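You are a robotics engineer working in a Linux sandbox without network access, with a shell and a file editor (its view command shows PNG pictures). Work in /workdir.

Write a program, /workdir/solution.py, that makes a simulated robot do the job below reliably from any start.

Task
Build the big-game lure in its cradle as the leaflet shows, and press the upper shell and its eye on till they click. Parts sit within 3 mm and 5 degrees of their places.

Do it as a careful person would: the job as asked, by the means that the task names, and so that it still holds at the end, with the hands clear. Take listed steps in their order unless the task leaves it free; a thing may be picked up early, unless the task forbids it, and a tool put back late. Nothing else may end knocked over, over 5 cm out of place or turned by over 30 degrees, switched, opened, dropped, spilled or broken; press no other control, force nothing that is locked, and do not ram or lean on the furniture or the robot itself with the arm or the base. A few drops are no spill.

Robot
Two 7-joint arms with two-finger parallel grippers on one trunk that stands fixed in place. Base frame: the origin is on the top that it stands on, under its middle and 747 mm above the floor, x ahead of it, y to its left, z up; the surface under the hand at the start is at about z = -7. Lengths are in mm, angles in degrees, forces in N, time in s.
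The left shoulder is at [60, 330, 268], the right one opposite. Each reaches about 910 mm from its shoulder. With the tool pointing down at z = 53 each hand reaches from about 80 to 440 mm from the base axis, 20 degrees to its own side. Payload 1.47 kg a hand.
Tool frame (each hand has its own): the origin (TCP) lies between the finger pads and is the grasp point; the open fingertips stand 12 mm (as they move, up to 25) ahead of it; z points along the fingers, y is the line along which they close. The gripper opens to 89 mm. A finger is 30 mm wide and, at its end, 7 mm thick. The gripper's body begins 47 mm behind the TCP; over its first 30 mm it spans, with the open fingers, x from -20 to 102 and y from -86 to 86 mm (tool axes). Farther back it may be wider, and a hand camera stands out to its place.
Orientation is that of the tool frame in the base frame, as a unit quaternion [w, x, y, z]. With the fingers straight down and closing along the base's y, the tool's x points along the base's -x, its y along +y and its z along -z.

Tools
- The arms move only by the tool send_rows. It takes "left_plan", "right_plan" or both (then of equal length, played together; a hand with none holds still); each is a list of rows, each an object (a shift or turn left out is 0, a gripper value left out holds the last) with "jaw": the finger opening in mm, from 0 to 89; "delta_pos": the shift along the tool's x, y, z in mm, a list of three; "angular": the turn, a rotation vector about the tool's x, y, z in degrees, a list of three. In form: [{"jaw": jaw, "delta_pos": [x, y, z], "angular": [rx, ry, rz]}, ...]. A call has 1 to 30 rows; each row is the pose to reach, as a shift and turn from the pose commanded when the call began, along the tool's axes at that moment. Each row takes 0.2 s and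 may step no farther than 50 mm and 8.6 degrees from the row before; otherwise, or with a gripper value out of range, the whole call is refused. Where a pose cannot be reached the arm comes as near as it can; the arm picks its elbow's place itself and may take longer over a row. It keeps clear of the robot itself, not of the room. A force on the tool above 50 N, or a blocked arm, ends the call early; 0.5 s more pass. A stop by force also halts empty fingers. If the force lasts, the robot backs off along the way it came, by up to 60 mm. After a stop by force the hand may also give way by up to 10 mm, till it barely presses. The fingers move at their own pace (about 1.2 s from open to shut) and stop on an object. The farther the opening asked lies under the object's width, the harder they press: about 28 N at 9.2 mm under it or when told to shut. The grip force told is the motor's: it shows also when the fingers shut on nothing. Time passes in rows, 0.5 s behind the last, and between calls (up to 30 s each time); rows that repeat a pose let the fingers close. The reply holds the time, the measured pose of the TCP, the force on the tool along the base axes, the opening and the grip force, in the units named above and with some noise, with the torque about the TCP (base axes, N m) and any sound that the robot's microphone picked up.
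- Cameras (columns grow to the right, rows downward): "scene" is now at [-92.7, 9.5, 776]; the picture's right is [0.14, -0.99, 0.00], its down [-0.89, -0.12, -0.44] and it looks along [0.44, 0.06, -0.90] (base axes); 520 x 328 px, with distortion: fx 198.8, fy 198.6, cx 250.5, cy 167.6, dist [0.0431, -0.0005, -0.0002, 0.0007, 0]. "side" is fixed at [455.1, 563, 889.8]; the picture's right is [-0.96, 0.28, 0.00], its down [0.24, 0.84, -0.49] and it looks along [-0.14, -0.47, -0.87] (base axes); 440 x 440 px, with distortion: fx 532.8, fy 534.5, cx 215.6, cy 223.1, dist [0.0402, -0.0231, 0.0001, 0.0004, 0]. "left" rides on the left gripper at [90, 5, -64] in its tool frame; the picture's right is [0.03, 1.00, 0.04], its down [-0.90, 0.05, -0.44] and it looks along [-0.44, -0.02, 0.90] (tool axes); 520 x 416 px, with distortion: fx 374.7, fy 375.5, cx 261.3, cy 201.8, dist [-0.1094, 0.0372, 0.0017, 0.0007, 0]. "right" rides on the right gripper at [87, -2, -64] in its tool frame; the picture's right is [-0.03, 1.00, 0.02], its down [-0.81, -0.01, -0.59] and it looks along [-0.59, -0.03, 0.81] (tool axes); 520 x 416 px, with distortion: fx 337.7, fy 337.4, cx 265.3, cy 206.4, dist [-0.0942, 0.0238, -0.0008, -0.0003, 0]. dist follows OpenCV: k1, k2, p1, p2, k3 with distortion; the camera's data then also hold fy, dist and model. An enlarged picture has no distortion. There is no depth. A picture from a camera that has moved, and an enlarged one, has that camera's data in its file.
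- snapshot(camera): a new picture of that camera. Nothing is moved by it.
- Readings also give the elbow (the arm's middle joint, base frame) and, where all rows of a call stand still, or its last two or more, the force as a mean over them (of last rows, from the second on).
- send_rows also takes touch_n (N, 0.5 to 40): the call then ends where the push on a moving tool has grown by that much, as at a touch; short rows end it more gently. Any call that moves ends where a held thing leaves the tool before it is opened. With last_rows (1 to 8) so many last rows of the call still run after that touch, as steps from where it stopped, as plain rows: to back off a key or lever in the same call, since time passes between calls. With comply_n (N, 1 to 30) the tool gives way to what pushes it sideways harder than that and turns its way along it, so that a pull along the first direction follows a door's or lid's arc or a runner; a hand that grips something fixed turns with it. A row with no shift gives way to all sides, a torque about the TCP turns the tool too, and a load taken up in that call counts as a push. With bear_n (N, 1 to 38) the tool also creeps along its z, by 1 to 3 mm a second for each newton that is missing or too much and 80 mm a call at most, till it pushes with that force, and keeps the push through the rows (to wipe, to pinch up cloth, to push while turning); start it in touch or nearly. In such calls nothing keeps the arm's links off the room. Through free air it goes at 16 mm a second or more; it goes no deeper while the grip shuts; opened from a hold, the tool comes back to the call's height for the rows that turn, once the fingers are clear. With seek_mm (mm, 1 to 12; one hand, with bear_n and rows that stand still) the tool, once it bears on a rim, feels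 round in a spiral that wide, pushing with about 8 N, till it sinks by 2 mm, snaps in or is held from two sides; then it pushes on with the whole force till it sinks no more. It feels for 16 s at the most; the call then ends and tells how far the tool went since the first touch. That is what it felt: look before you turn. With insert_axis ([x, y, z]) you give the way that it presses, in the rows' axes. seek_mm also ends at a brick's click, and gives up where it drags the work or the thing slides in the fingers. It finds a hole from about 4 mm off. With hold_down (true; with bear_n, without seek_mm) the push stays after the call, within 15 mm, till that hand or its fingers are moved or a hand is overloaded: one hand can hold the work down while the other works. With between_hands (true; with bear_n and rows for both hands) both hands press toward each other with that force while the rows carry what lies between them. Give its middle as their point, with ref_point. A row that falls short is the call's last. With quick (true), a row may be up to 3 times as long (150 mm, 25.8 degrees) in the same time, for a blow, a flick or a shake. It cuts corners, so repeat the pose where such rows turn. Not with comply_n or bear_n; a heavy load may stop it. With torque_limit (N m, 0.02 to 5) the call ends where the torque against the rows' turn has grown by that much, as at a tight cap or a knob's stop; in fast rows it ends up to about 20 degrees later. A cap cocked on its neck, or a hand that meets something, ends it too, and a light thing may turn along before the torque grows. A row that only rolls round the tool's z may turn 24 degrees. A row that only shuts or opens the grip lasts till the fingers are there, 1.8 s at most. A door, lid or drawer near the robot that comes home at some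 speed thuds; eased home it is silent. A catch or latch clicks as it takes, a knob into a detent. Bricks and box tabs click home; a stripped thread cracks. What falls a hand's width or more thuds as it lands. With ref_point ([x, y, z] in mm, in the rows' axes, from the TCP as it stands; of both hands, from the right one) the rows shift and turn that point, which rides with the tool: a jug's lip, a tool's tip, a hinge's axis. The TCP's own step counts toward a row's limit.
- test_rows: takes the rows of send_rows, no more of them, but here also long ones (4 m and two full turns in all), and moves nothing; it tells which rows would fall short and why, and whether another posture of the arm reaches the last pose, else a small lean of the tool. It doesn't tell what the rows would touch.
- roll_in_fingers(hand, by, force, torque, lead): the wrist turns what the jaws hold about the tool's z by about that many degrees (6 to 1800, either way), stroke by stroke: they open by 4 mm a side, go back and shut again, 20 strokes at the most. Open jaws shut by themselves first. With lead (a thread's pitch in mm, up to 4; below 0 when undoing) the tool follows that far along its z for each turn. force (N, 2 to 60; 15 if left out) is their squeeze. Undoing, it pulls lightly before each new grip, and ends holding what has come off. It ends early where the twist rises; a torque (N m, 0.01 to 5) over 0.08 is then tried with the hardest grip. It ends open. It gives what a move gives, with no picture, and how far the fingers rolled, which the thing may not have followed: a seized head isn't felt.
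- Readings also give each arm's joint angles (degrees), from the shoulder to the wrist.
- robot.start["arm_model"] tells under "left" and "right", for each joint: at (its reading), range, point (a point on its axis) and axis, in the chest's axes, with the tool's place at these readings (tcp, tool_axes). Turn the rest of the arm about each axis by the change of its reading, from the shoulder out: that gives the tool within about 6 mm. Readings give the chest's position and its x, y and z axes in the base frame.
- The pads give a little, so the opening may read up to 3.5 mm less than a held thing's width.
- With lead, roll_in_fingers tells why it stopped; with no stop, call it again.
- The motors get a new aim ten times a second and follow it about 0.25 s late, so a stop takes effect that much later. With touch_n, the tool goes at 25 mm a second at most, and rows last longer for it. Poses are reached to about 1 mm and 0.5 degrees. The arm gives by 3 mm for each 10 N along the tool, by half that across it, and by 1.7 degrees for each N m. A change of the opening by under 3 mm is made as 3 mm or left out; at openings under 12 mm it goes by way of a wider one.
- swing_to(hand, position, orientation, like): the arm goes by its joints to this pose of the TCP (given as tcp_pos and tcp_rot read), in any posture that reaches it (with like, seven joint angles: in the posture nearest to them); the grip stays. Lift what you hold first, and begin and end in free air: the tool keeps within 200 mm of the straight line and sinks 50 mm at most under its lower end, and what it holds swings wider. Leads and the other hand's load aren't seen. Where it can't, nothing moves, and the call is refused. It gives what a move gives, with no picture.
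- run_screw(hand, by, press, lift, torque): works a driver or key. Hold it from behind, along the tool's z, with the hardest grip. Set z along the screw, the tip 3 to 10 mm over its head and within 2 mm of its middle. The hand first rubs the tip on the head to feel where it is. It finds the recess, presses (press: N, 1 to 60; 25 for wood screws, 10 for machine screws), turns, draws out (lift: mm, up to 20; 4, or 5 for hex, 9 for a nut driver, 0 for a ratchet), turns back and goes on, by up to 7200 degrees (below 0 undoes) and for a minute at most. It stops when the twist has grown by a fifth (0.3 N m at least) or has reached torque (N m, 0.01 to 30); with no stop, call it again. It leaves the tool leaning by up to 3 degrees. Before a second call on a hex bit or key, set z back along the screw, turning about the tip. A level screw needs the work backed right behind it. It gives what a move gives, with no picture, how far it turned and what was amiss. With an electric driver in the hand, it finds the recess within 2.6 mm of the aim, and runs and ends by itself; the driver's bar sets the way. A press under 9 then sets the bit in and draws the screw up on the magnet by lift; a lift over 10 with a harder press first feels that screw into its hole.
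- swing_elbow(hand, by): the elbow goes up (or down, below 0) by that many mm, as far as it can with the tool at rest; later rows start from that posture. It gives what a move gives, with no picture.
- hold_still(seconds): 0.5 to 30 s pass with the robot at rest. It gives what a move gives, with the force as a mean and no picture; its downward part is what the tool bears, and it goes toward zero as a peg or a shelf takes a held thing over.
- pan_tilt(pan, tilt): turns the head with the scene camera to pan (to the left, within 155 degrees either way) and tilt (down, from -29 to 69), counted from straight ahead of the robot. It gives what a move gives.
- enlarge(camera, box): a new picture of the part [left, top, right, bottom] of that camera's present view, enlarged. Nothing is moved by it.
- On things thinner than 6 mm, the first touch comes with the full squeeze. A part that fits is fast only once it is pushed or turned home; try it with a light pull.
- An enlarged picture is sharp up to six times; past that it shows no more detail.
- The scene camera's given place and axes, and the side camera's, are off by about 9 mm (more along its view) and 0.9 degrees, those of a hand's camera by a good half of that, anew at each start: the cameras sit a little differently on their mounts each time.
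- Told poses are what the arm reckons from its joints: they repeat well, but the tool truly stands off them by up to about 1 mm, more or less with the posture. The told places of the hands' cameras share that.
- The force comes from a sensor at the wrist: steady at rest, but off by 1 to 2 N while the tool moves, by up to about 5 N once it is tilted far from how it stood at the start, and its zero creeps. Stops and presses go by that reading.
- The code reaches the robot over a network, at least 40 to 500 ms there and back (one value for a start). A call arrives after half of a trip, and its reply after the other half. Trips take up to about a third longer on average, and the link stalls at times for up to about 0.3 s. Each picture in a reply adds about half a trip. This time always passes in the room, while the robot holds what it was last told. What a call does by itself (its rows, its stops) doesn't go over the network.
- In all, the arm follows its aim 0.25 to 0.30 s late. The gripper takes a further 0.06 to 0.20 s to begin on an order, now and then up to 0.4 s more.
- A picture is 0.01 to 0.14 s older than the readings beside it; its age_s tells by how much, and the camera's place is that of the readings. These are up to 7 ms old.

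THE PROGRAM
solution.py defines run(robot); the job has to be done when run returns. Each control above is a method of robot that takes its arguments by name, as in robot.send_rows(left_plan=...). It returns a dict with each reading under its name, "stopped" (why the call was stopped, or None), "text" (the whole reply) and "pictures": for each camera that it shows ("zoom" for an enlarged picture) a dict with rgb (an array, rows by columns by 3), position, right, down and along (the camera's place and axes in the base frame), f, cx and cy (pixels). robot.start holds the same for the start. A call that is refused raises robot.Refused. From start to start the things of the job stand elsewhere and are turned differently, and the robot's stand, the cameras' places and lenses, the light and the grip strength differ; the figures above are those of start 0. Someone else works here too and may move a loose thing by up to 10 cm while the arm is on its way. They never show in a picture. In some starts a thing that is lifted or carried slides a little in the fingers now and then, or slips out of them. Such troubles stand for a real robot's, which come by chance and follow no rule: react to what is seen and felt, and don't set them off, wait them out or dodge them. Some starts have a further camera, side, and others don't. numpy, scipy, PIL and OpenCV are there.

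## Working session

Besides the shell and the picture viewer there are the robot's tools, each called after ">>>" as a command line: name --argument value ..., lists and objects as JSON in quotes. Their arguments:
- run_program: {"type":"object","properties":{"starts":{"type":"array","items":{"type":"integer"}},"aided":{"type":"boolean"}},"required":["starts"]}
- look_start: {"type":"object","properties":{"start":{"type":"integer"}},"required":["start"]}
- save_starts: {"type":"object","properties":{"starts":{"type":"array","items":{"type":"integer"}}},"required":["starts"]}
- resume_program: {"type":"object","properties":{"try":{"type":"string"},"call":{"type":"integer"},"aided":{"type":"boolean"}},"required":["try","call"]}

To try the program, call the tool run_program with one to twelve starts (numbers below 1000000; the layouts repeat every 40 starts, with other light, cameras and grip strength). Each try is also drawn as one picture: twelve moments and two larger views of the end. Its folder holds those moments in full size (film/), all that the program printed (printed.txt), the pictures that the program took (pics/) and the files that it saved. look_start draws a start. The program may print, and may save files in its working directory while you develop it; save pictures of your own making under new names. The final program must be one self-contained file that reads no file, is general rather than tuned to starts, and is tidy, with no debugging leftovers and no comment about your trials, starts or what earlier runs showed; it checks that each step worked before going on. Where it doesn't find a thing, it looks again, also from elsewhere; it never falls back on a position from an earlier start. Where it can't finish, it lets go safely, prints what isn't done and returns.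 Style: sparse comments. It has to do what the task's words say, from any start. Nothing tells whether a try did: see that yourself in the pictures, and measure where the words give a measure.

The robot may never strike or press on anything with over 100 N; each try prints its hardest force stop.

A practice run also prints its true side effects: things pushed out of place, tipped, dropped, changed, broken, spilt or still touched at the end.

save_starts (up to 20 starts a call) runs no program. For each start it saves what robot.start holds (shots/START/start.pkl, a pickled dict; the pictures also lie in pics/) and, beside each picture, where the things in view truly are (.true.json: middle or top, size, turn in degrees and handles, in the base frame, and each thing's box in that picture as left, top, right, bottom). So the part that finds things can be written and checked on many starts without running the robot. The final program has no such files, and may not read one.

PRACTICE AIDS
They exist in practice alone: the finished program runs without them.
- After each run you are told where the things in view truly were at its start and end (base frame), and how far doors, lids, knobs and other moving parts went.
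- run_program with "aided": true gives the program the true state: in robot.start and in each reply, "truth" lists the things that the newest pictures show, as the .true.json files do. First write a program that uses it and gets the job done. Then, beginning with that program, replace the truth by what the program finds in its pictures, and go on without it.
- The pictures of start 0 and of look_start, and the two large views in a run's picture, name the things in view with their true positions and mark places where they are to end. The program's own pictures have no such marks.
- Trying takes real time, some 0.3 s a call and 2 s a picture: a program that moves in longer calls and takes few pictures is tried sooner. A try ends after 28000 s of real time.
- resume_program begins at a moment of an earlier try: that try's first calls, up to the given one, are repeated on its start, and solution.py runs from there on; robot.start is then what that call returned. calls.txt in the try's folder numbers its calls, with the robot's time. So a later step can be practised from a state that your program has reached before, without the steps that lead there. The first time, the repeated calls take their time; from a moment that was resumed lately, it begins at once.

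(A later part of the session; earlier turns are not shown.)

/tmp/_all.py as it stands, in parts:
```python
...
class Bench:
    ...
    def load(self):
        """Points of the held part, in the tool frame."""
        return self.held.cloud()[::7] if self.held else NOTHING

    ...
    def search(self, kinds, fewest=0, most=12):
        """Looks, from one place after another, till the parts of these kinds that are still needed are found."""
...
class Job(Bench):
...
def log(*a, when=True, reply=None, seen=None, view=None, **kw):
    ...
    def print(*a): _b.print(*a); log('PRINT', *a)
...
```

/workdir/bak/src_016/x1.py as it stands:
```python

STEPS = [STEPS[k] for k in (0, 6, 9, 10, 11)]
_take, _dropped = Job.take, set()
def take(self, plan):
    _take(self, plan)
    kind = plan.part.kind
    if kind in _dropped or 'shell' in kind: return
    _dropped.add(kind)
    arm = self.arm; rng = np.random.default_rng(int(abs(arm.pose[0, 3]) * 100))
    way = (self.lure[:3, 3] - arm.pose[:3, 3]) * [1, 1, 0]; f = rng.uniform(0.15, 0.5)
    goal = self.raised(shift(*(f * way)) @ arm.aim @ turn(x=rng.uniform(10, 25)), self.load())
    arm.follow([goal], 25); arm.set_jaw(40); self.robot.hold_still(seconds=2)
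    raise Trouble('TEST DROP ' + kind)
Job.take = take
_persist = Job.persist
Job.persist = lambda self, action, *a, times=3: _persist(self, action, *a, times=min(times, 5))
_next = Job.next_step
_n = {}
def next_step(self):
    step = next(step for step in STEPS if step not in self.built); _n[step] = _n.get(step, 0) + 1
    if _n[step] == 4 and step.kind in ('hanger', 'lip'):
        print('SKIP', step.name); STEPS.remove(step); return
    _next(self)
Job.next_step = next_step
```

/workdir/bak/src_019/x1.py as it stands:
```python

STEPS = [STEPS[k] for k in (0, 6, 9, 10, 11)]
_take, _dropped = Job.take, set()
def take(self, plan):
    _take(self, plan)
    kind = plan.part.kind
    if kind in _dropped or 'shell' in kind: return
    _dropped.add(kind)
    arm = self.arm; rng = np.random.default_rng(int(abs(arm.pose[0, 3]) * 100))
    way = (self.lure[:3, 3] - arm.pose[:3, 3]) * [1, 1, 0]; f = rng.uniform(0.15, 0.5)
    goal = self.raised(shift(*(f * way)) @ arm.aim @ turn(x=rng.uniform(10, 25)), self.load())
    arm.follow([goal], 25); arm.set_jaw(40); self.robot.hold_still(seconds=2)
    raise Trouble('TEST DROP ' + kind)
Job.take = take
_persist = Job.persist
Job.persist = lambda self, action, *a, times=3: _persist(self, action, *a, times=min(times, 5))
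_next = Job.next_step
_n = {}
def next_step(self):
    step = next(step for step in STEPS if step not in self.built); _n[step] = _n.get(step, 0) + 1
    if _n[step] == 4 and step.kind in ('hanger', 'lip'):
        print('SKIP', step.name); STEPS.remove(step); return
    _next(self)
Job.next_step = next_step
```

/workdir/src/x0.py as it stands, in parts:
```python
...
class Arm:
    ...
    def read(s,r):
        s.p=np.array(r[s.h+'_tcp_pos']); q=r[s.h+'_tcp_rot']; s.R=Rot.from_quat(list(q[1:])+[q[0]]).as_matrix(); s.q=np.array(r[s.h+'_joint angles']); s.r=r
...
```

>>> run_program --starts '[8,10,14,18,21,30,36]' --aided true

```text
start 8: the program ran to its end; ended at 964 s after 740 calls; force stops 0; side effects: none; picture: runs/020_start8/film.png
truly, at the start (base frame, mm): lure cradle middle [302.0, 46.0, 8.0], turned -86.0 degrees; lower lure shell middle [211.0, 371.0, 14.0], turned -110.0 degrees; brass weight middle [267.0, -190.0, 14.0], turned -145.0 degrees; brass weight middle [253.0, -333.0, 14.0], turned 72.0 degrees; brass weight middle [240.0, -149.0, 14.0], turned -104.0 degrees; lure rattle middle [368.0, -138.0, 14.0], turned -7.0 degrees; lure rattle middle [409.0, -200.0, 5.0], turned 68.0 degrees; hook hanger middle [336.0, -215.0, 13.0], turned -149.0 degrees; hook hanger middle [241.0, -237.0, 13.0], turned -147.0 degrees; hook hanger middle [280.0, -254.0, 13.0], turned -8.0 degrees; diving lip middle [394.0, -284.0, 18.0], turned -81.0 degrees; upper lure shell middle [330.0, 361.0, 12.0], turned 70.0 degrees; lure eye middle [276.0, -330.0, 13.0], turned -86.0 degrees; orange t-shirt middle [416.0, -519.0, 24.0], its own corners (two of the hem, then the upper outer ends) [[427.0, -598.0, -6.0], [412.0, -527.0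, -6.0], [511.0, -463.0, -7.0], [344.0, -580.0, -7.0]], the middle of its top edge [432.0, -434.0, -3.0], 21% lying open; lure leaflet middle [589.0, 44.0, 125.0], turned -91.0 degrees; folded orange t-shirt middle [140.0, -528.0, 23.0], turned -84.0 degrees
truly, at the end (base frame, mm): lure cradle middle [302.0, 46.0, 8.0], turned -86.0 degrees; lower lure shell middle [311.0, 48.0, 24.0], turned -85.0 degrees; brass weight middle [267.0, -196.0, 14.0], turned -145.0 degrees; brass weight middle [253.0, -339.0, 14.0], turned 71.0 degrees; brass weight middle [240.0, -155.0, 14.0], turned -105.0 degrees; lure rattle middle [369.0, -144.0, 14.0], turned -7.0 degrees; lure rattle middle [409.0, -200.0, 5.0], turned 68.0 degrees; hook hanger middle [353.0, -114.0, -3.0], turned -59.0 degrees; hook hanger middle [241.0, -243.0, 13.0], turned -147.0 degrees; hook hanger middle [320.0, -52.0, 27.0], turned -84.0 degrees; diving lip middle [217.0, 76.0, 5.0], turned -11.0 degrees; upper lure shell middle [311.0, 48.0, 39.0], turned -85.0 degrees; lure eye middle [310.0, 47.0, 53.0], turned 64.0 degrees; lure body board middle [275.0, 360.0, -3.0], turned -93.0 degrees; orange t-shirt middle [416.0, -519.0, 24.0], its own corners (two of the hem, then the upper outer ends) [[427.0, -598.0, -6.0], [412.0, -527.0, -6.0], [511.0, -463.0, -7.0], [344.0, -580.0, -7.0]], the middle of its top edge [432.0, -434.0, -3.0], 21% lying open; folded orange t-shirt middle [140.0, -528.0, 23.0], turned -84.0 degrees
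Trying again: the part slipped out of the fingers.
Trying again: the part slipped out of the fingers.
Trying again: DROP hanger f0.5.
Trying again: the fingers met something above the hanger.
Trying again: DROP lip f1.0.
Trying again: the part slipped out of the fingers.
Trying again: there is no way to take the lip.
Trying again: there is no way to take the lip.
SKIP lip
Trying again: the fingers met something above the upper shell.
Trying again: the fingers met something above the eye.
Trying again: DROP eye f0.4.
solution.py:1608: UserWarning: Gimbal lock detected. Setting third angle to zero since it is not possible to uniquely determine all angles.
  log('plan', step.name, plan.arm.side, plan.cost, 'tool', plan.tool, 'grip', plan.grip.tool, 'put', put)
Trying again: DROP eye f0.5.
Trying again: the right arm did not arrive (out of reach).
Trying again: the eye is not where it was.
Trying again: no eye is to be seen.
SKIP eye
The lure is built.

start 10: the program ran to its end; ended at 913 s after 736 calls; force stops 0; side effects: lure hanger2 was dropped, not set down; picture: runs/020_start10/film.png
truly, at the start (base frame, mm): lure cradle middle [323.0, 51.0, 10.0], turned 83.0 degrees; lower lure shell middle [417.0, 384.0, 14.0], turned 56.0 degrees; brass weight middle [199.0, -354.0, 6.0], turned -107.0 degrees; brass weight middle [303.0, -326.0, 15.0], turned 22.0 degrees; brass weight middle [339.0, -201.0, 15.0], turned -25.0 degrees; lure rattle middle [251.0, -176.0, 15.0], turned -71.0 degrees; lure rattle middle [371.0, -367.0, 6.0], turned -52.0 degrees; hook hanger middle [298.0, -218.0, 14.0], turned -93.0 degrees; hook hanger middle [349.0, -253.0, 14.0], turned 47.0 degrees; hook hanger middle [318.0, -184.0, 14.0], turned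 -79.0 degrees; diving lip middle [359.0, -312.0, 19.0], turned -82.0 degrees; upper lure shell middle [285.0, 357.0, 12.0], turned 63.0 degrees; lure eye middle [272.0, -349.0, 13.0], turned -78.0 degrees; lure leaflet middle [597.0, 10.0, 125.0], turned -97.0 degrees; orange t-shirt middle [336.0, -549.0, 25.0], its own corners (two of the hem, then the upper outer ends) [[333.0, -628.0, -6.0], [331.0, -556.0, -6.0], [438.0, -509.0, -6.0], [254.0, -596.0, -6.0]], the middle of its top edge [366.0, -468.0, -2.0], 21% lying open; lure fittings board middle [304.0, -258.0, 2.0], turned -78.0 degrees
truly, at the end (base frame, mm): lure cradle middle [323.0, 51.0, 10.0], turned 83.0 degrees; lower lure shell middle [314.0, 53.0, 27.0], turned 82.0 degrees; brass weight middle [199.0, -354.0, 6.0], turned -107.0 degrees; brass weight middle [304.0, -327.0, 15.0], turned 22.0 degrees; brass weight middle [339.0, -201.0, 15.0], turned -25.0 degrees; lure rattle middle [251.0, -177.0, 15.0], turned -71.0 degrees; lure rattle middle [371.0, -367.0, 6.0], turned -52.0 degrees; hook hanger middle [329.0, 159.0, 30.0], turned 83.0 degrees; hook hanger middle [350.0, -253.0, 14.0], turned 48.0 degrees; hook hanger middle [337.0, -119.0, -2.0], turned 123.0 degrees; diving lip middle [505.0, 33.0, 8.0], turned -92.0 degrees; upper lure shell middle [314.0, 53.0, 43.0], turned 82.0 degrees; lure eye middle [322.0, 138.0, 54.0], turned -98.0 degrees; orange t-shirt middle [336.0, -549.0, 25.0], its own corners (two of the hem, then the upper outer ends) [[333.0, -628.0, -6.0], [331.0, -556.0, -6.0], [438.0, -509.0, -6.0], [254.0, -596.0, -6.0]], the middle of its top edge [366.0, -468.0, -2.0], 21% lying open; lure body board middle [360.0, 353.0, -3.0], turned -90.0 degrees; folded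 orange t-shirt middle [62.0, -510.0, 24.0], turned -94.0 degrees
Trying again: DROP hanger f0.1.
Trying again: DROP lip f0.5.
Trying again: there is no way to take the lip.
Trying again: there is no way to take the lip.
Trying again: there is no way to take the lip.
SKIP lip
Trying again: DROP eye f0.0.
Trying again: the fingers met something above the eye.
solution.py:1608: UserWarning: Gimbal lock detected. Setting third angle to zero since it is not possible to uniquely determine all angles.
  log('plan', step.name, plan.arm.side, plan.cost, 'tool', plan.tool, 'grip', plan.grip.tool, 'put', put)
Trying again: DROP eye f0.4.
Trying again: DROP eye f0.6.
The lure is built.

start 14: the program ran to its end; ended at 1161 s after 901 calls; force stops 0; side effects: none; picture: runs/020_start14/film.png
truly, at the start (base frame, mm): lure cradle middle [273.0, -97.0, 8.0], turned 18.0 degrees; lower lure shell middle [190.0, 178.0, 13.0], turned 57.0 degrees; brass weight middle [372.0, -215.0, 5.0], turned -18.0 degrees; brass weight middle [424.0, -272.0, 15.0], turned -100.0 degrees; brass weight middle [417.0, -379.0, 15.0], turned -137.0 degrees; lure rattle middle [374.0, -364.0, 15.0], turned -44.0 degrees; lure rattle middle [469.0, -314.0, 5.0], turned 46.0 degrees; hook hanger middle [404.0, -214.0, 4.0], turned -92.0 degrees; hook hanger middle [441.0, -195.0, 4.0], turned 92.0 degrees; hook hanger middle [386.0, -410.0, 14.0], turned 92.0 degrees; diving lip middle [442.0, -363.0, 19.0], turned -77.0 degrees; upper lure shell middle [308.0, 227.0, 12.0], turned -77.0 degrees; lure eye middle [349.0, -413.0, 15.0], turned -77.0 degrees; lure leaflet middle [539.0, 137.0, 125.0], turned -74.0 degrees; orange t-shirt middle [515.0, -573.0, 25.0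], its own corners (two of the hem, then the upper outer ends) [[538.0, -648.0, -6.0], [512.0, -581.0, -6.0], [598.0, -501.0, -6.0], [453.0, -644.0, -6.0]], the middle of its top edge [516.0, -486.0, -2.0], 21% lying open; folded orange t-shirt middle [244.0, -628.0, 24.0], turned -75.0 degrees
truly, at the end (base frame, mm): lure cradle middle [273.0, -97.0, 8.0], turned 18.0 degrees; lower lure shell middle [270.0, -90.0, 24.0], turned 18.0 degrees; brass weight middle [371.0, -210.0, 5.0], turned -18.0 degrees; brass weight middle [432.0, -276.0, 15.0], turned -102.0 degrees; brass weight middle [419.0, -384.0, 15.0], turned -140.0 degrees; lure rattle middle [377.0, -366.0, 15.0], turned -47.0 degrees; lure rattle middle [469.0, -314.0, 5.0], turned 46.0 degrees; hook hanger middle [400.0, -215.0, 4.0], turned -103.0 degrees; hook hanger middle [441.0, -195.0, 4.0], turned 92.0 degrees; hook hanger middle [362.0, -61.0, 26.0], turned 18.0 degrees; diving lip middle [351.0, -90.0, 28.0], turned -32.0 degrees; upper lure shell middle [270.0, -90.0, 38.0], turned 18.0 degrees; lure eye middle [342.0, -64.0, 48.0], turned -80.0 degrees; folded orange t-shirt middle [244.0, -628.0, 24.0], turned -75.0 degrees; folded orange t-shirt middle [253.0, -621.0, 3.0], turned -77.0 degrees; lure body board middle [260.0, 210.0, -3.0], turned -71.0 degrees
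Trying again: DROP hanger f0.7.
Trying again: DROP lip f0.8.
Trying again: DROP lip f0.1.
Trying again: the fingers missed the lip.
Trying again: the fingers missed the lip.
Trying again: DROP eye f0.4.
solution.py:1608: UserWarning: Gimbal lock detected. Setting third angle to zero since it is not possible to uniquely determine all angles.
  log('plan', step.name, plan.arm.side, plan.cost, 'tool', plan.tool, 'grip', plan.grip.tool, 'put', put)
Trying again: the fingers met something above the eye.
Trying again: the fingers met something above the eye.
Trying again: DROP eye f1.0.
Trying again: DROP eye f0.5.
Trying again: the fingers met something above the eye.
The lure is built.

start 18: the program ran to its end; ended at 1071 s after 874 calls; force stops 1, the hardest at 50 N; side effects: none; picture: runs/020_start18/film.png
truly, at the start (base frame, mm): lure cradle middle [261.0, 58.0, 6.0], turned 41.0 degrees; lower lure shell middle [272.0, 334.0, 11.0], turned -86.0 degrees; brass weight middle [339.0, -361.0, 13.0], turned 17.0 degrees; brass weight middle [260.0, -347.0, 13.0], turned -144.0 degrees; brass weight middle [329.0, -376.0, 13.0], turned -109.0 degrees; lure rattle middle [251.0, -290.0, 13.0], turned -101.0 degrees; lure rattle middle [218.0, -210.0, 13.0], turned -136.0 degrees; hook hanger middle [203.0, -156.0, 2.0], turned -7.0 degrees; hook hanger middle [194.0, -278.0, 12.0], turned -108.0 degrees; hook hanger middle [268.0, -161.0, 12.0], turned -178.0 degrees; diving lip middle [323.0, -328.0, 17.0], turned -101.0 degrees; upper lure shell middle [386.0, 352.0, 9.0], turned -82.0 degrees; lure eye middle [206.0, -335.0, 13.0], turned -101.0 degrees; lure leaflet middle [562.0, 102.0, 123.0], turned -97.0 degrees; orange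 t-shirt middle [312.0, -549.0, 23.0], its own corners (two of the hem, then the upper outer ends) [[309.0, -628.0, -8.0], [307.0, -556.0, -8.0], [415.0, -511.0, -8.0], [230.0, -596.0, -8.0]], the middle of its top edge [343.0, -469.0, -4.0], 21% lying open; lure fittings board middle [278.0, -263.0, 1.0], turned -101.0 degrees
truly, at the end (base frame, mm): lure cradle middle [261.0, 58.0, 6.0], turned 41.0 degrees; lower lure shell middle [257.0, 63.0, 22.0], turned 41.0 degrees; brass weight middle [337.0, -361.0, 13.0], turned 19.0 degrees; brass weight middle [260.0, -347.0, 13.0], turned -145.0 degrees; brass weight middle [328.0, -376.0, 13.0], turned -109.0 degrees; lure rattle middle [251.0, -289.0, 13.0], turned -102.0 degrees; lure rattle middle [218.0, -209.0, 13.0], turned -136.0 degrees; hook hanger middle [203.0, -156.0, 2.0], turned -7.0 degrees; hook hanger middle [194.0, -277.0, 12.0], turned -109.0 degrees; hook hanger middle [331.0, 126.0, 24.0], turned 40.0 degrees; diving lip middle [332.0, 95.0, 26.0], turned -8.0 degrees; upper lure shell middle [257.0, 63.0, 36.0], turned 41.0 degrees; lure eye middle [313.0, 114.0, 47.0], turned -132.0 degrees; orange t-shirt middle [312.0, -549.0, 23.0], its own corners (two of the hem, then the upper outer ends) [[309.0, -628.0, -8.0], [307.0, -556.0, -8.0], [415.0, -511.0, -8.0], [230.0, -596.0, -8.0]], the middle of its top edge [343.0, -469.0, -4.0], 21% lying open; lure body board middle [327.0, 338.0, -5.0], turned -91.0 degrees; lure fittings board middle [278.0, -262.0, 1.0], turned -101.0 degrees
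Trying again: DROP hanger f0.0.
Trying again: DROP lip f0.0.
Trying again: DROP lip f1.0.
Trying again: DROP eye f0.2.
solution.py:1608: UserWarning: Gimbal lock detected. Setting third angle to zero since it is not possible to uniquely determine all angles.
  log('plan', step.name, plan.arm.side, plan.cost, 'tool', plan.tool, 'grip', plan.grip.tool, 'put', put)
Trying again: the eye does not stay upright.
Trying again: DROP eye f0.6.
Trying again: DROP eye f0.4.
Trying again: the right arm did not arrive (stopped in row 1 (right hand): the force on the tool passed its limit at 50 N (the readings are from after the stop); the commanded pose is now the measured one).
Trying again: the eye is not where it was.
Trying again: the part slipped out of the fingers.
SKIP eye
The lure is built.

start 21: the program ran to its end; ended at 1264 s after 791 calls; force stops 0; side effects: none; picture: runs/020_start21/film.png
truly, at the start (base frame, mm): lure cradle middle [213.0, 43.0, 7.0], turned 178.0 degrees; lower lure shell middle [258.0, 271.0, 12.0], turned 127.0 degrees; brass weight middle [344.0, -293.0, 13.0], turned 145.0 degrees; brass weight middle [412.0, -293.0, 4.0], turned 155.0 degrees; brass weight middle [304.0, -341.0, 13.0], turned 26.0 degrees; lure rattle middle [326.0, -171.0, 13.0], turned -155.0 degrees; lure rattle middle [368.0, -144.0, 13.0], turned -46.0 degrees; hook hanger middle [355.0, -192.0, 12.0], turned 154.0 degrees; hook hanger middle [335.0, -324.0, 12.0], turned 147.0 degrees; diving lip middle [378.0, -291.0, 17.0], turned -80.0 degrees; upper lure shell middle [316.0, 340.0, 10.0], turned 118.0 degrees; lure eye middle [276.0, -343.0, 12.0], turned -125.0 degrees; lure leaflet middle [530.0, -27.0, 124.0], turned -80.0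 degrees; orange t-shirt middle [427.0, -522.0, 23.0], its own corners (two of the hem, then the upper outer ends) [[442.0, -600.0, -7.0], [424.0, -530.0, -8.0], [518.0, -460.0, -8.0], [358.0, -587.0, -8.0]], the middle of its top edge [437.0, -436.0, -4.0], 21% lying open; lure fittings board middle [318.0, -252.0, 1.0], turned -82.0 degrees; folded orange t-shirt middle [152.0, -548.0, 22.0], turned -81.0 degrees
truly, at the end (base frame, mm): lure cradle middle [213.0, 43.0, 7.0], turned 178.0 degrees; lower lure shell middle [215.0, 35.0, 22.0], turned 178.0 degrees; brass weight middle [344.0, -293.0, 13.0], turned 145.0 degrees; brass weight middle [412.0, -293.0, 4.0], turned 155.0 degrees; brass weight middle [304.0, -340.0, 13.0], turned 26.0 degrees; lure rattle middle [327.0, -171.0, 13.0], turned -155.0 degrees; lure rattle middle [369.0, -144.0, 13.0], turned -46.0 degrees; hook hanger middle [219.0, -372.0, -4.0], turned -169.0 degrees; hook hanger middle [117.0, 38.0, 25.0], turned 178.0 degrees; hook hanger middle [287.0, -173.0, 5.0], turned -48.0 degrees; diving lip middle [120.0, -256.0, -7.0], turned -15.0 degrees; upper lure shell middle [215.0, 35.0, 37.0], turned 178.0 degrees; lure eye middle [214.0, 34.0, 50.0], turned 27.0 degrees; lure body board middle [277.0, 299.0, -4.0], turned -60.0 degrees; orange t-shirt middle [427.0, -522.0, 23.0], its own corners (two of the hem, then the upper outer ends) [[442.0, -600.0, -7.0], [424.0, -530.0, -8.0], [518.0, -460.0, -8.0], [358.0, -587.0, -8.0]], the middle of its top edge [437.0, -436.0, -4.0], 21% lying open; folded orange t-shirt middle [152.0, -548.0, 22.0], turned -81.0 degrees
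Trying again: DROP hanger f0.3.
Trying again: DROP lip f0.2.
Trying again: no lip is to be seen.
Trying again: no lip is to be seen.
Trying again: no lip is to be seen.
SKIP lip
Trying again: the fingers met something above the eye.
Trying again: DROP eye f0.0.
Trying again: the left arm did not arrive (out of reach).
solution.py:1608: UserWarning: Gimbal lock detected. Setting third angle to zero since it is not possible to uniquely determine all angles.
  log('plan', step.name, plan.arm.side, plan.cost, 'tool', plan.tool, 'grip', plan.grip.tool, 'put', put)
Trying again: the eye does not stay upright.
Trying again: the eye does not stay upright.
SKIP eye
The lure is built.

start 30: the program ran to its end; ended at 721 s after 506 calls; force stops 0; side effects: none; picture: runs/020_start30/film.png
truly, at the start (base frame, mm): lure cradle middle [301.0, 3.0, 10.0], turned 15.0 degrees; lower lure shell middle [396.0, 335.0, 17.0], turned -80.0 degrees; brass weight middle [304.0, -366.0, 16.0], turned 119.0 degrees; brass weight middle [279.0, -325.0, 16.0], turned 31.0 degrees; brass weight middle [391.0, -176.0, 16.0], turned -57.0 degrees; lure rattle middle [297.0, -283.0, 16.0], turned -59.0 degrees; lure rattle middle [259.0, -203.0, 16.0], turned -9.0 degrees; hook hanger middle [213.0, -276.0, 6.0], turned 169.0 degrees; hook hanger middle [219.0, -235.0, 6.0], turned -136.0 degrees; hook hanger middle [386.0, -231.0, 15.0], turned -127.0 degrees; diving lip middle [360.0, -318.0, 20.0], turned -98.0 degrees; upper lure shell middle [290.0, 399.0, 15.0], turned -94.0 degrees; lure eye middle [266.0, -356.0, 15.0], turned -70.0 degrees; lure leaflet middle [587.0, 25.0, 128.0], turned -98.0 degrees; orange t-shirt middle [378.0, -563.0, 27.0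], its own corners (two of the hem, then the upper outer ends) [[381.0, -642.0, -3.0], [373.0, -570.0, -3.0], [477.0, -515.0, -3.0], [300.0, -617.0, -3.0]], the middle of its top edge [401.0, -479.0, 0.0], 21% lying open; lure fittings board middle [319.0, -273.0, 5.0], turned -88.0 degrees
truly, at the end (base frame, mm): lure cradle middle [301.0, 3.0, 10.0], turned 15.0 degrees; lower lure shell middle [298.0, 11.0, 26.0], turned 15.0 degrees; brass weight middle [262.0, -489.0, 2.0], turned 63.0 degrees; brass weight middle [297.0, -318.0, 16.0], turned 35.0 degrees; brass weight middle [433.0, -175.0, 1.0], turned 4.0 degrees; lure rattle middle [297.0, -277.0, 16.0], turned -52.0 degrees; lure rattle middle [272.0, -200.0, 16.0], turned -5.0 degrees; hook hanger middle [213.0, -276.0, 6.0], turned 169.0 degrees; hook hanger middle [390.0, 35.0, 28.0], turned 15.0 degrees; hook hanger middle [452.0, -194.0, 0.0], turned -89.0 degrees; diving lip middle [330.0, -275.0, 6.0], turned 178.0 degrees; upper lure shell middle [298.0, 11.0, 40.0], turned 15.0 degrees; lure eye middle [319.0, -252.0, 8.0], turned -90.0 degrees; orange t-shirt middle [378.0, -563.0, 27.0], its own corners (two of the hem, then the upper outer ends) [[381.0, -642.0, -3.0], [373.0, -570.0, -3.0], [477.0, -515.0, -3.0], [300.0, -617.0, -3.0]], the middle of its top edge [401.0, -479.0, 0.0], 21% lying open; lure body board middle [337.0, 332.0, 0.0], turned -85.0 degrees; folded orange t-shirt middle [102.0, -547.0, 27.0], turned -89.0 degrees
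Trying again: DROP hanger f0.1.
Trying again: the hanger is not where it was.
Trying again: DROP lip f0.1.
Trying again: the fingers missed the lip.
Trying again: the fingers missed the lip.
Trying again: the part slipped out of the fingers.
SKIP lip
Trying again: DROP eye f0.2.
Trying again: the fingers missed the eye.
Trying again: the fingers missed the eye.
Trying again: the fingers missed the eye.
SKIP eye
The lure is built.

start 36: the program ran to its end; ended at 1014 s after 678 calls; force stops 0; side effects: none; picture: runs/020_start36/film.png
truly, at the start (base frame, mm): lure cradle middle [252.0, -48.0, 9.0], turned -11.0 degrees; lower lure shell middle [300.0, 244.0, 14.0], turned -97.0 degrees; brass weight middle [264.0, -183.0, 16.0], turned -71.0 degrees; brass weight middle [199.0, -175.0, 6.0], turned -149.0 degrees; brass weight middle [278.0, -238.0, 16.0], turned -122.0 degrees; lure rattle middle [350.0, -347.0, 16.0], turned 40.0 degrees; lure rattle middle [290.0, -356.0, 16.0], turned 11.0 degrees; hook hanger middle [317.0, -246.0, 15.0], turned -27.0 degrees; hook hanger middle [261.0, -290.0, 15.0], turned -170.0 degrees; hook hanger middle [320.0, -181.0, 15.0], turned 59.0 degrees; diving lip middle [313.0, -341.0, 20.0], turned -84.0 degrees; upper lure shell middle [421.0, 244.0, 12.0], turned -66.0 degrees; lure eye middle [213.0, -349.0, 15.0], turned -97.0 degrees; lure leaflet middle [587.0, 11.0, 126.0], turned -90.0 degrees; orange t-shirt middle [310.0, -567.0, 25.0], its own corners (two of the hem, then the upper outer ends) [[305.0, -646.0, -6.0], [305.0, -573.0, -6.0], [414.0, -530.0, -6.0], [227.0, -612.0, -6.0]], the middle of its top edge [342.0, -487.0, -2.0], 21% lying open; lure body board middle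 [366.0, 235.0, -3.0], turned -86.0 degrees
truly, at the end (base frame, mm): lure cradle middle [252.0, -48.0, 9.0], turned -11.0 degrees; lower lure shell middle [252.0, -41.0, 26.0], turned -11.0 degrees; brass weight middle [263.0, -182.0, 16.0], turned -72.0 degrees; brass weight middle [199.0, -175.0, 6.0], turned -149.0 degrees; brass weight middle [275.0, -237.0, 16.0], turned -124.0 degrees; lure rattle middle [344.0, -348.0, 16.0], turned 39.0 degrees; lure rattle middle [283.0, -355.0, 16.0], turned 9.0 degrees; hook hanger middle [382.0, -145.0, 5.0], turned 57.0 degrees; hook hanger middle [257.0, -303.0, 9.0], turned 164.0 degrees; hook hanger middle [354.0, -61.0, 29.0], turned -12.0 degrees; diving lip middle [328.0, -82.0, 30.0], turned -59.0 degrees; upper lure shell middle [252.0, -41.0, 41.0], turned -11.0 degrees; lure eye middle [333.0, -53.0, 52.0], turned 154.0 degrees; orange t-shirt middle [310.0, -567.0, 25.0], its own corners (two of the hem, then the upper outer ends) [[305.0, -646.0, -6.0], [305.0, -573.0, -6.0], [414.0, -530.0, -6.0], [227.0, -612.0, -6.0]], the middle of its top edge [342.0, -487.0, -2.0], 21% lying open; lure body board middle [366.0, 235.0, -3.0], turned -86.0 degrees; lure fittings board middle [275.0, -278.0, 3.0], turned -98.0 degrees
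Trying again: DROP hanger f0.1.
Trying again: DROP lip f0.1.
Trying again: DROP lip f0.5.
Trying again: DROP eye f0.8.
solution.py:1608: UserWarning: Gimbal lock detected. Setting third angle to zero since it is not possible to uniquely determine all angles.
  log('plan', step.name, plan.arm.side, plan.cost, 'tool', plan.tool, 'grip', plan.grip.tool, 'put', put)
Trying again: DROP eye f0.4.
Trying again: the fingers met something above the eye.
Trying again: DROP eye f0.0.
Trying again: the fingers missed the eye.
The lure is built.
```

```bash
cd /workdir; cat > off/story.py <<'E'
import sys, re, glob
d = glob.glob(f'/workdir/runs/{sys.argv[1]}')[0]; t0, t1 = (map(float, sys.argv[2:4]) if len(sys.argv) > 3 else (0, 1e9))
def r(m): return '[' + ' '.join('%.0f' % float(x) for x in m.group(1).split()) + '|' + ' '.join('%.0f' % float(x) for x in m.group(2).split()) + ']'
last = None; n = 0
for l in open(d + '/log.txt'):
    w = l.split()
    if len(w) < 2 or not w[0].isdigit() or not t0 <= float(w[0]) <= t1: continue
    if w[1] == 'view': w = [w[0], w[3], 'v' + w[2]] + w[4:]
    if w[1] in ('work', 'feel', 'loose', 'swung', 'cal'): continue
    s = ' '.join(w)
    if w[1] in ('TEST', 'no'):
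        n += 1; continue
    if n: print('  (T/no x%d)' % n); n = 0
    if w[1] == 'examine': s = re.sub(r'moved \[.*?\] ', '', s)
    if w[1] in ('lowered',): s = ' '.join(w[:4])
    if w[1] == 'gripped': s = re.sub(r'\|.*', '', s)
    if w[1] == 'survey': s = ' '.join(w[:3])
    if w[1] == 'REPLY': s = s[:70]
    s = re.sub(r'\[([-\d. ]+)\|([-\d. ]+)\]', r, s).replace('Trying again: ', '')
    print(s[:170])
E
python3 off/story.py 020_start8 150 1000
```

```text
155 survey v3
155 plan lower shell left 8.79 tool [218 390 29|-180 20 70] grip [-22 -0 11|180 20 180] put [308 68 39|180 20 94]
170 examine v4 lower shell 0.92 [210 370 18|-0 -0 -110] foot 8.87
174 examine v5 lower shell 0.85 [210 370 18|-0 -0 -110] foot 8.95
174 plan lower shell left 8.78 tool [218 391 28|-180 20 70] grip [-22 -0 11|180 20 180] put [308 68 39|180 20 94]
185 gripped 53.60 54.75 from 70.75 off [0.31 0.11 -0.28
192 REPLY {'stopped': 'stopped in row 18 (left hand): the held thing l
192 PRINT the part slipped out of the fingers.
198 survey v6
198 plan lower shell left 4.81 tool [427 71 23|179 -0 -85] grip [15 0 14|180 0 0] put [311 31 42|-180 0 -86]
207 examine v7 lower shell 0.92 [426 86 8|-1 -0 -85] foot -0.25
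211 examine v8 lower shell 0.89 [426 86 9|-0 -0 -85] foot -0.36
211 plan lower shell left 4.96 tool [427 71 25|180 -0 -85] grip [15 0 16|180 0 0] put [311 31 45|-180 0 -86]
221 gripped 54.70 54.75 from 70.75 off [0.62 -0.42 -0.63
226 held lower 0.85 [-0.42 -0.2 0.34] [ 0.43 -0.14 0.03] y -0.20
231 REPLY {'stopped': 'stopped in row 5 (left hand): the held thing le
231 PRINT the part slipped out of the fingers.
237 survey v10
237 plan lower shell left 0.04 tool [311 31 40|180 -0 -86] grip [15 0 11|180 0 0] put [311 32 39|180 0 -86]
246 examine v11 lower shell 0.91 [309 47 28|-0 -0 -86] foot 19.63
251 examine v12 lower shell 0.90 [309 47 28|-0 -0 -86] foot 19.40
251 plan lower shell left 0.05 tool [310 32 39|180 -0 -86] grip [15 0 11|180 0 0] put [311 32 39|180 0 -86]
260 gripped 54.70 54.75 from 70.75 off [0.27 -0.43 -0.49
265 held lower 0.82 [-0.13 -0.18 0.11] [ 0.44 -0.22 -0.03] y -0.18
275 lowered True 0.68
282 CHECK v14 lower shell 0.92 1.00 [0.74 1. 1.48]
287 plan hanger at 91 mm right 0.71 tool [343 -213 40|-180 0 -118] grip [-0 0 41|180 0 30] put [316 -44 54|180 0 -56]
289 examine v15 hanger 0.89 [345 -210 1|0 0 -148] foot 8.42
293 examine v16 hanger 0.76 [344 -210 1|0 -0 -148] foot 8.26
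293 plan hanger at 91 mm right 0.78 tool [344 -210 42|-180 -0 -118] grip [-0 0 41|180 0 30] put [316 -44 55|180 0 -56]
301 gripped 10.80 10.85 from 26.85 off [-0.03 -0.37 -0.44
310 PRINT DROP hanger f0.5.
315 survey v17
315 plan hanger at 91 mm right 24.77 tool [347 -107 20|-180 -1 121] grip [-0 21 12|-90 0 180] put [248 151 38|180 0 94]
348 examine v18 hanger 0.80 [357 -100 -2|90 2 -59] foot 0.35
351 examine v19 hanger 0.72 [357 -100 -2|90 1 -59] foot 0.23
351 plan hanger at 91 mm right 24.51 tool [351 -112 19|-180 -1 121] grip [7 21 12|-90 0 180] put [249 144 38|180 0 94]
363 PRINT the fingers met something above the hanger.
372 survey v20
401 survey v21
401 plan hanger at 91 mm right 26.35 tool [273 -257 44|-179 10 -22] grip [4 -1 43|180 10 -15] put [316 -48 57|180 10 -101]
429 examine v22 hanger 0.86 [270 -252 1|0 0 -7] foot 8.81
433 examine v23 hanger 0.83 [270 -253 2|-0 0 -7] foot 8.99
433 plan hanger at 91 mm right 26.41 tool [274 -254 45|180 10 -22] grip [4 -1 43|180 10 -15] put [316 -48 57|180 10 -101]
442 gripped 10.80 10.85 from 26.85 off [-0.07 0.35 -0.10
448 held hange 0.89 [ 0.36 -0.36 0.32] [ 1.11 -0.13 0.53] y -0.36
452 held hange 0.87 [ 0.04 -0.02 -0.04] [0.17 0.2 0.52] y -0.37
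456 lowered True 0.16
459 CHECK v27 hanger at 91 mm 0.78 0.62 [0.28 0.14 0.51]
459 plan lip right 1.12 tool [394 -289 42|-180 8 99] grip [28 -0 27|180 0 180] put [288 -38 56|180 0 44]
464 examine v28 lip 0.84 [389 -260 13|0 -7 -81] foot 7.22
468 examine v29 lip 0.79 [390 -260 14|-0 -7 -81] foot 8.20
468 plan lip right 1.22 tool [394 -284 45|-180 7 99] grip [28 -0 27|180 0 180] put [288 -38 56|180 0 44]
476 gripped 2.80 2.72 from 18.72 off [0.00 -0.10 -0.09
483 PRINT DROP lip f1.0.
489 survey v30
489 plan lip right 43.18 tool [254 -42 35|176 19 144] grip [28 -26 -0|90 0 160] put [252 108 40|180 20 94]
504 examine v31 lip 0.71 [237 -24 13|-85 0 -34] foot 16.67
509 examine v32 lip 0.61 [238 -23 15|-88 2 -35] foot 19.64
509 plan lip right 26.27 tool [258 -38 37|178 -2 145] grip [25 -23 -0|90 0 180] put [251 111 37|180 0 94]
524 gripped 33.20 32.95 from 38.95 off [-0.17 0.10 -0.72
528 REPLY {'stopped': 'stopped in row 8 (right hand): the held thing l
528 PRINT the part slipped out of the fingers.
537 survey v33
537 plan cost 87.63
537 PRINT there is no way to take the lip.
549 plan cost 87.63
549 PRINT there is no way to take the lip.
551 PRINT SKIP lip
553 CHECK v35 hanger at 91 mm 0.74 0.67 [0.38 0.26 0.62]
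553 plan upper shell left 0.46 tool [334 374 24|180 0 70] grip [15 0 23|180 0 0] put [311 31 52|180 0 -85]
558 examine v36 upper shell 0.83 [329 361 1|-0 0 70] foot 8.67
562 examine v37 upper shell 0.82 [329 361 1|-0 0 70] foot 8.75
562 plan upper shell left 0.46 tool [334 375 24|180 0 70] grip [15 0 23|180 0 0] put [311 31 52|180 0 -85]
569 PRINT the fingers met something above the upper shell.
574 survey v38
574 plan upper shell left 1.72 tool [284 373 25|180 0 70] grip [15 0 23|180 0 0] put [311 31 52|180 0 -85]
584 examine v39 upper shell 0.87 [280 359 1|-0 0 70] foot 9.07
588 examine v40 upper shell 0.87 [280 359 1|-0 0 70] foot 8.73
588 plan upper shell left 1.80 tool [285 373 24|180 0 70] grip [15 0 23|180 0 0] put [311 31 52|180 0 -85]
598 gripped 54.70 54.75 from 70.75 off [0.05 -0.18 -0.20
607 held upper 0.89 [ 0.83 -0.06 0.28] [0.39 0.4 0.07] y -0.06
617 lowered True 1.90
624 CHECK v42 upper shell 0.92 1.00 [0.72 0.67 3.27]
635 REPLY {'heard': 'snap'}
635 bear 2.39 [-8.1 9.8 36.7] True
642 plan eye right 1.43 tool [277 -337 31|180 -11 -130] grip [-4 0 28|180 -10 0] put [318 -37 72|180 -10 84]
644 examine v43 eye 0.94 [275 -330 8|-0 -0 -0] foot 15.52
648 examine v44 eye 0.92 [276 -330 9|0 -0 -1] foot 16.49
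648 plan eye right 1.55 tool [278 -327 37|-180 -10 -131] grip [-4 0 28|180 -10 0] put [318 -37 73|180 -10 84]
655 PRINT the fingers met something above the eye.
662 survey v45
662 plan eye right 3.47 tool [277 -333 33|180 10 0] grip [4 0 28|180 10 0] put [322 -34 73|180 10 -16]
675 examine v46 eye 0.94 [275 -330 8|-1 0 -8] foot 15.03
678 examine v47 eye 0.94 [275 -330 9|-0 0 -13] foot 16.15
678 plan eye right 3.72 tool [280 -330 37|180 10 -3] grip [4 0 28|180 10 0] put [322 -34 73|180 10 -16]
687 gripped 14.00 14.21 from 30.21 off [0.25 -0.19 -0.51
689 swing refused
693 REPLY {'stopped': 'stopped in row 15 (right hand): the held thing 
695 PRINT DROP eye f0.4.
702 survey v48
  (T/no x1)
702 plan eye right 14.20 tool [309 -174 30|-179 -9 26] grip [-13 0 -20|0 -8 180] put [289 57 66|180 -81 -26]
716 examine v49 eye 0.72 [305 -177 9|-168 -12 -21] foot 7.95
720 examine v50 eye 0.73 [305 -177 9|-169 -13 -14] foot 8.24
  (T/no x1)
720 plan eye right 13.79 tool [311 -174 32|180 -9 28] grip [-13 0 -20|0 -8 180] put [289 57 66|180 -81 -26]
730 gripped 14.00 14.21 from 30.21 off [0.27 0.04 -0.23
735 swing refused
  (T/no x1)
738 swing refused
744 held eye 0.81 [ 0.36 -0.02 0.41] [-0.89 -0.16 0.15] y -0.02
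744 swing refused
751 lowered True 0.52
  (T/no x1)
760 plan eye left 13.36 tool [319 42 73|180 0 -26] grip [-21 0 14|180 -90 0] put [304 46 73|180 -50 4]
766 examine v51 eye 0.92 [305 48 53|-19 89 -44] foot 53.99
770 examine v52 eye 0.88 [305 49 52|-36 89 -61] foot 53.00
  (T/no x1)
770 plan eye left 13.41 tool [318 43 73|180 -1 -25] grip [-21 0 14|180 -90 0] put [304 46 73|180 -50 4]
778 gripped 14.00 14.21 from 30.21 off [-0.33 -0.43 -0.14
  (T/no x2)
786 held eye 0.98 [ 0.36 -0.12 0.42] [-0. 0.14 -0.07] y -0.12
791 lowered True 0.33
794 plan eye left 3.40 tool [310 47 70|180 0 -46] grip [0 0 25|180 0 0] put [318 -33 70|180 0 -56]
800 examine v53 eye 0.98 [309 47 45|-0 -0 7] foot 53.09
803 examine v54 eye 0.93 [309 47 45|-0 -0 7] foot 52.94
803 plan eye left 3.09 tool [309 47 70|-180 -0 -43] grip [0 0 25|180 0 0] put [318 -33 70|180 0 -56]
811 gripped 14.00 14.21 from 30.21 off [-0.10 0.09 -0.21
  (T/no x1)
816 swing refused
  (T/no x1)
820 PRINT DROP eye f0.5.
831 survey v55
846 survey v56
  (T/no x1)
846 plan eye right 14.27 tool [313 -177 27|-180 7 0] grip [-13 0 -20|0 -8 180] put [289 57 66|180 -81 -26]
859 examine v57 eye 0.77 [300 -175 9|180 0 -4] foot 8.62
863 examine v58 eye 0.76 [300 -175 9|180 0 -9] foot 8.67
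  (T/no x1)
863 plan eye right 10.88 tool [313 -174 29|180 8 1] grip [-13 0 -20|0 -8 180] put [289 57 66|180 -81 -26]
874 gripped 14.00 14.21 from 30.21 off [0.64 -0.92 -1.79
880 swing refused
  (T/no x1)
884 swing refused
890 held eye 0.81 [ 0.17 -0.23 0.2 ] [ 0.18 -0.82 -0.01] y -0.23
  (T/no x1)
896 lowered True 0.83
900 PRINT the right arm did not arrive (out of reach).
  (T/no x1)
901 plan eye right 17.49 tool [267 -333 31|180 2 -8] grip [-21 0 14|180 -90 0] put [304 46 74|180 -50 4]
908 examine v59 eye 0.62 [261 -330 23|89 -42 -100] foot 23.49
913 examine v60 eye 0.22 [254 -339 20|92 -42 -91] foot 19.89
913 PRINT the eye is not where it was.
917 survey v61
930 survey v62
941 survey v63
952 survey v64
952 PRINT no eye is to be seen.
962 PRINT SKIP eye
964 PRINT The lure is built.
```

```bash
cd /workdir && cat > off/t_met.py <<'E'
import pickle, glob, numpy as np, sys, re
for d in sorted(glob.glob(f'runs/{sys.argv[1]}*')):
    L = open(d + '/log.txt').read().splitlines(); C = [c for c in pickle.load(open(d + '/calls.pkl', 'rb'))[2] if c['name'] != 'test_rows' and 'after' in c]
    for i, l in enumerate(L):
        if sys.argv[2] in l and 'PRINT' in l:
            t = float(l.split()[0]); pl = [x for x in L[:i] if ' plan ' in x and 'tool' in x][-1]; ex = [x for x in L[:i] if 'examine' in x][-1]
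            side = 'left' if ' left ' in pl else 'right'; c = min(C, key=lambda c: abs(c['after']['t'] - t)); a = c['after']
            tool = np.array(re.search(r'tool \[(.*?)\|', pl).group(1).split(), float)
            print(d[5:], t, 'v' + ex.split()[2], l.split()[-1], 'grip', re.search(r'grip \[(.*?)\]', pl).group(1), 'off', (a[side + '_tcp_pos'] - tool).round(1), 'F', c['before'][side + '_ft_force'], a[side + '_ft_force'], 'op', a[side + '_opening'], str(a['stopped'])[:18], len(c['args'].get(side + '_plan', [])))
E
python3 off/t_met.py 020 "met something"; python3 off/t_met.py 020 "missed"
```

```text
020_start10 502.0 v31 eye. grip -3.46 -0.00 -21.97|0.0 -20.0 -0.0 off [1.  0.8 4.3] F [0.1, 0.0, 0.1] [0.0, 0.7, 1.3] op 30.8 stopped in row 15  15
020_start14 698.0 v53 eye. grip -19.82 0.00 -8.48|180.0 -90.0 0.0 off [ 1.1 -0.3 22.3] F [0.0, -0.3, 0.3] [-0.4, -0.8, 3.0] op 29.6 stopped in row 9 ( 15
020_start14 731.0 v57 eye. grip -19.82 -0.00 -8.48|-0.0 90.0 0.0 off [ 0.3  0.1 22.3] F [-0.1, -0.2, 0.7] [-0.2, -0.4, 2.0] op 30.0 stopped in row 9 ( 15
020_start14 1042.0 v80 eye. grip -25.40 -0.00 4.53|0.0 -70.0 180.0 off [ 0.6  0.8 15.5] F [-0.8, 0.7, 0.8] [-0.9, 0.9, 1.2] op 25.2 stopped in row 12  15
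020_start21 808.0 v38 eye. grip -4.33 0.00 27.77|180.0 -10.0 0.0 off [ 0.3  0.7 15.5] F [0.0, 1.6, 0.2] [0.0, 1.7, 1.0] op 29.2 stopped in row 11  15
020_start36 866.0 v53 eye. grip 4.34 0.00 27.79|180.0 10.0 0.0 off [ 0.1  0.2 24.7] F [0.4, -0.3, -0.2] [0.1, -0.4, 0.8] op 30.4 stopped in row 7 ( 15
020_start8 363.0 v19 hanger. grip 7.00 20.87 11.59|-90.0 0.0 180.0 off [0.2 0.  7.4] F [-0.3, 0.6, 0.3] [-0.5, 0.6, 1.1] op 32.1 stopped in row 14  15
020_start8 569.0 v37 shell. grip 14.80 0.00 23.34|180.0 0.0 0.0 off [ 0.9  0.4 12. ] F [0.3, -0.1, 0.6] [0.3, -0.3, 2.1] op 71.3 stopped in row 12  15
020_start8 655.0 v44 eye. grip -4.34 0.00 27.78|180.0 -10.0 0.0 off [ 0.8  0.2 12.2] F [0.7, 0.5, 0.1] [0.4, 0.9, 0.9] op 30.0 stopped in row 12  15
020_start14 459.0 v28 lip. grip 23.85 24.54 15.76|180.0 45.0 90.0 off [ 0.3 -0.8  1.7] F [-1.1, 0.9, 1.5] [-0.4, 0.8, 1.2] op 68.8 None 1
020_start14 495.0 v31 lip. grip 23.85 -24.54 15.76|180.0 45.0 -90.0 off [-0.9  0.4  2.3] F [0.1, -0.1, 0.3] [0.1, -0.1, 0.3] op 68.8 None 1
020_start30 417.0 v23 lip. grip 23.25 24.74 16.31|180.0 45.0 90.0 off [0.4 0.3 0.7] F [-0.2, 0.1, 1.4] [0.2, -0.2, 0.2] op 67.5 None 1
020_start30 466.0 v26 lip. grip 23.25 -24.74 16.31|180.0 45.0 -90.0 off [0.2 0.1 2.8] F [0.1, -0.9, 0.6] [0.6, -0.6, 0.3] op 67.2 None 1
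020_start30 649.0 v40 eye. grip 4.33 0.00 27.76|180.0 10.0 0.0 off [1.4 1.1 3.1] F [0.6, 0.1, 5.9] [0.1, -0.3, -0.1] op 28.8 None 1
020_start30 681.0 v43 eye. grip -4.33 0.00 27.76|180.0 -10.0 0.0 off [2.2 0.2 3. ] F [0.1, -1.0, 7.5] [0.3, -0.4, 0.0] op 28.8 None 1
020_start30 716.0 v46 eye. grip 0.00 0.00 25.45|180.0 0.0 0.0 off [2.6 0.8 5.8] F [1.0, -1.3, 5.1] [-0.3, -0.3, 2.9] op 28.8 None 1
020_start36 946.0 v59 eye. grip 1.49 0.00 29.88|180.0 30.0 0.0 off [1.1 0.5 2. ] F [0.2, -0.2, -0.2] [0.2, -0.3, -0.3] op 30.8 None 1
```

```bash
cd /workdir && F='survey|swing ref|T/no|CHECK|upper|bear|REPLY|held'; echo == 10; python3 off/story.py 020_start10 230 400 | grep -Ev "$F" | cut -c1-135; echo == 14;  python3 off/story.py 020_start14 255 560 | grep -Ev "$F" | cut -c1-135
```

```text
== 10
257 plan hanger at 91 mm right 24.24 tool [300 -209 42|-180 -0 -93] grip [0 0 42|180 0 0] put [327 146 59|180 0 83]
286 examine v12 hanger 0.83 [298 -207 -0|0 -0 -92] foot 6.73
289 examine v13 hanger 0.71 [298 -207 1|0 0 -92] foot 8.20
289 plan hanger at 91 mm right 24.32 tool [298 -207 43|-180 0 -92] grip [0 0 42|180 0 0] put [327 146 59|180 0 83]
299 gripped 11.60 11.57 from 27.57 off [-0.27 -0.35 -0.01
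316 lowered True -0.47
319 plan lip right 1.30 tool [363 -320 42|-180 4 98] grip [29 -0 27|180 0 180] put [357 135 59|180 0 -148]
324 examine v18 lip 0.67 [354 -287 16|1 -1 -82] foot 6.33
328 examine v19 lip 0.59 [356 -286 18|1 -2 -82] foot 7.55
328 plan lip right 1.49 tool [359 -315 45|179 2 98] grip [29 -0 27|180 0 180] put [357 135 59|180 0 -148]
337 gripped 3.20 2.90 from 18.90 off [-0.06 0.40 0.59
344 PRINT DROP lip f0.5.
349 PRINT there is no way to take the lip.
369 PRINT there is no way to take the lip.
371 PRINT there is no way to take the lip.
372 PRINT SKIP lip
395 gripped 58.40 58.35 from 74.35 off [-0.55 0.02 -0.59
== 14
258 examine v11 hanger 0.89 [448 -155 -1|89 2 -67] foot 0.51
261 examine v12 hanger 0.82 [447 -155 -2|89 2 -67] foot 0.16
261 plan hanger at 91 mm right 23.84 tool [438 -160 20|179 2 -67] grip [0 21 11|90 0 0] put [390 -106 39|180 0 18]
271 gripped 22.40 22.36 from 38.36 off [0.48 -0.24 0.32
284 lowered True -0.78
287 plan hanger at 91 mm right 8.71 tool [384 -88 41|-180 -50 -72] grip [-0 -24 31|180 40 -90] put [164 -64 43|180 40 78]
290 examine v13 hanger 0.92 [387 -95 18|90 -2 18] foot 19.55
294 examine v14 hanger 0.86 [386 -95 17|90 -1 18] foot 18.39
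294 plan hanger at 91 mm right 9.39 tool [383 -88 40|-178 -50 -74] grip [-0 -24 31|180 40 -90] put [164 -64 43|180 40 78]
303 gripped 10.40 10.47 from 26.47 off [0.28 -0.04 -0.27
319 lowered True -0.76
323 plan hanger at 91 mm right 0.32 tool [159 -87 53|180 0 168] grip [0 0 40|180 0 0] put [351 -63 55|180 0 18]
326 examine v15 hanger 0.86 [158 -86 12|-0 0 170] foot 18.62
330 examine v16 hanger 0.76 [158 -86 12|-0 -0 170] foot 18.67
330 plan hanger at 91 mm right 1.32 tool [158 -86 52|180 -0 155] grip [0 0 40|180 0 -15] put [351 -63 55|180 0 3]
338 gripped 10.40 10.47 from 26.47 off [0.04 0.18 0.11
353 lowered True -1.06
356 plan lip right 1.50 tool [444 -373 45|-180 -9 103] grip [31 -0 29|180 -10 180] put [356 -93 58|180 -10 148]
360 examine v21 lip 0.74 [435 -340 18|0 1 -77] foot 8.54
363 examine v22 lip 0.70 [436 -340 19|-0 1 -77] foot 9.39
363 plan lip right 1.62 tool [444 -370 48|-180 -11 103] grip [31 -0 29|180 -10 180] put [356 -93 58|180 -10 148]
372 gripped 2.80 2.63 from 18.63 off [0.53 0.29 0.02
379 PRINT DROP lip f0.8.
384 plan lip right 1.30 tool [387 -128 40|-180 -3 22] grip [31 -0 29|180 -10 180] put [356 -93 58|180 -10 148]
398 examine v24 lip 0.57 [413 -119 5|1 -6 -157] foot -1.05
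403 examine v25 lip 0.53 [412 -118 6|-0 -6 -158] foot -0.15
403 plan lip right 2.16 tool [387 -129 39|-180 -4 22] grip [31 -0 29|180 -10 180] put [356 -93 58|180 -10 148]
412 gripped 2.80 2.63 from 18.63 off [0.04 -0.18 0.41
418 PRINT DROP lip f0.1.
423 plan lip right 10.43 tool [376 -295 30|-177 -43 -88] grip [24 25 16|180 45 90] put [187 -145 44|170 45 70]
443 examine v27 lip 0.72 [405 -309 8|88 4 -176] foot 10.51
448 examine v28 lip 0.83 [407 -309 6|88 -3 -176] foot 9.61
448 plan lip right 8.81 tool [384 -296 32|175 -43 -82] grip [24 25 16|180 45 90] put [187 -145 44|170 45 70]
457 gripped 0.00 52.75 from 68.75 off [1.77 -0.38 -0.42
459 PRINT the fingers missed the lip.
464 plan lip right 8.93 tool [394 -336 30|180 -45 70] grip [24 -25 16|180 45 -90] put [168 -64 44|-170 45 84]
479 examine v30 lip 0.83 [424 -331 4|90 -3 160] foot 8.72
482 examine v31 lip 0.73 [425 -331 4|90 -3 160] foot 8.90
482 plan lip right 9.45 tool [398 -338 30|-176 -45 67] grip [24 -25 16|180 45 -90] put [168 -64 44|-170 45 84]
494 gripped 0.00 52.75 from 68.75 off [1.69 -0.98 -1.59
495 PRINT the fingers missed the lip.
501 plan lip right 59.39 tool [382 -315 25|-177 -46 47] grip [24 -24 16|180 40 -90] put [195 -148 44|-171 40 83]
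520 examine v33 lip 0.85 [416 -319 8|-85 1 140] foot 11.40
523 examine v34 lip 0.79 [415 -318 7|-85 0 140] foot 9.93
523 plan lip right 8.92 tool [387 -314 32|179 -40 50] grip [24 -25 16|180 45 -90] put [168 -64 44|-170 45 84]
537 gripped 49.60 52.75 from 68.75 off [-0.95 0.29 2.01
544 lost v35
551 lowered True 2.68
555 plan lip right 1.37 tool [158 -86 58|180 -3 -12] grip [31 -0 29|180 -10 180] put [356 -93 58|180 -10 148]
557 examine v36 lip 0.85 [185 -93 24|-0 -6 169] foot 18.22
```

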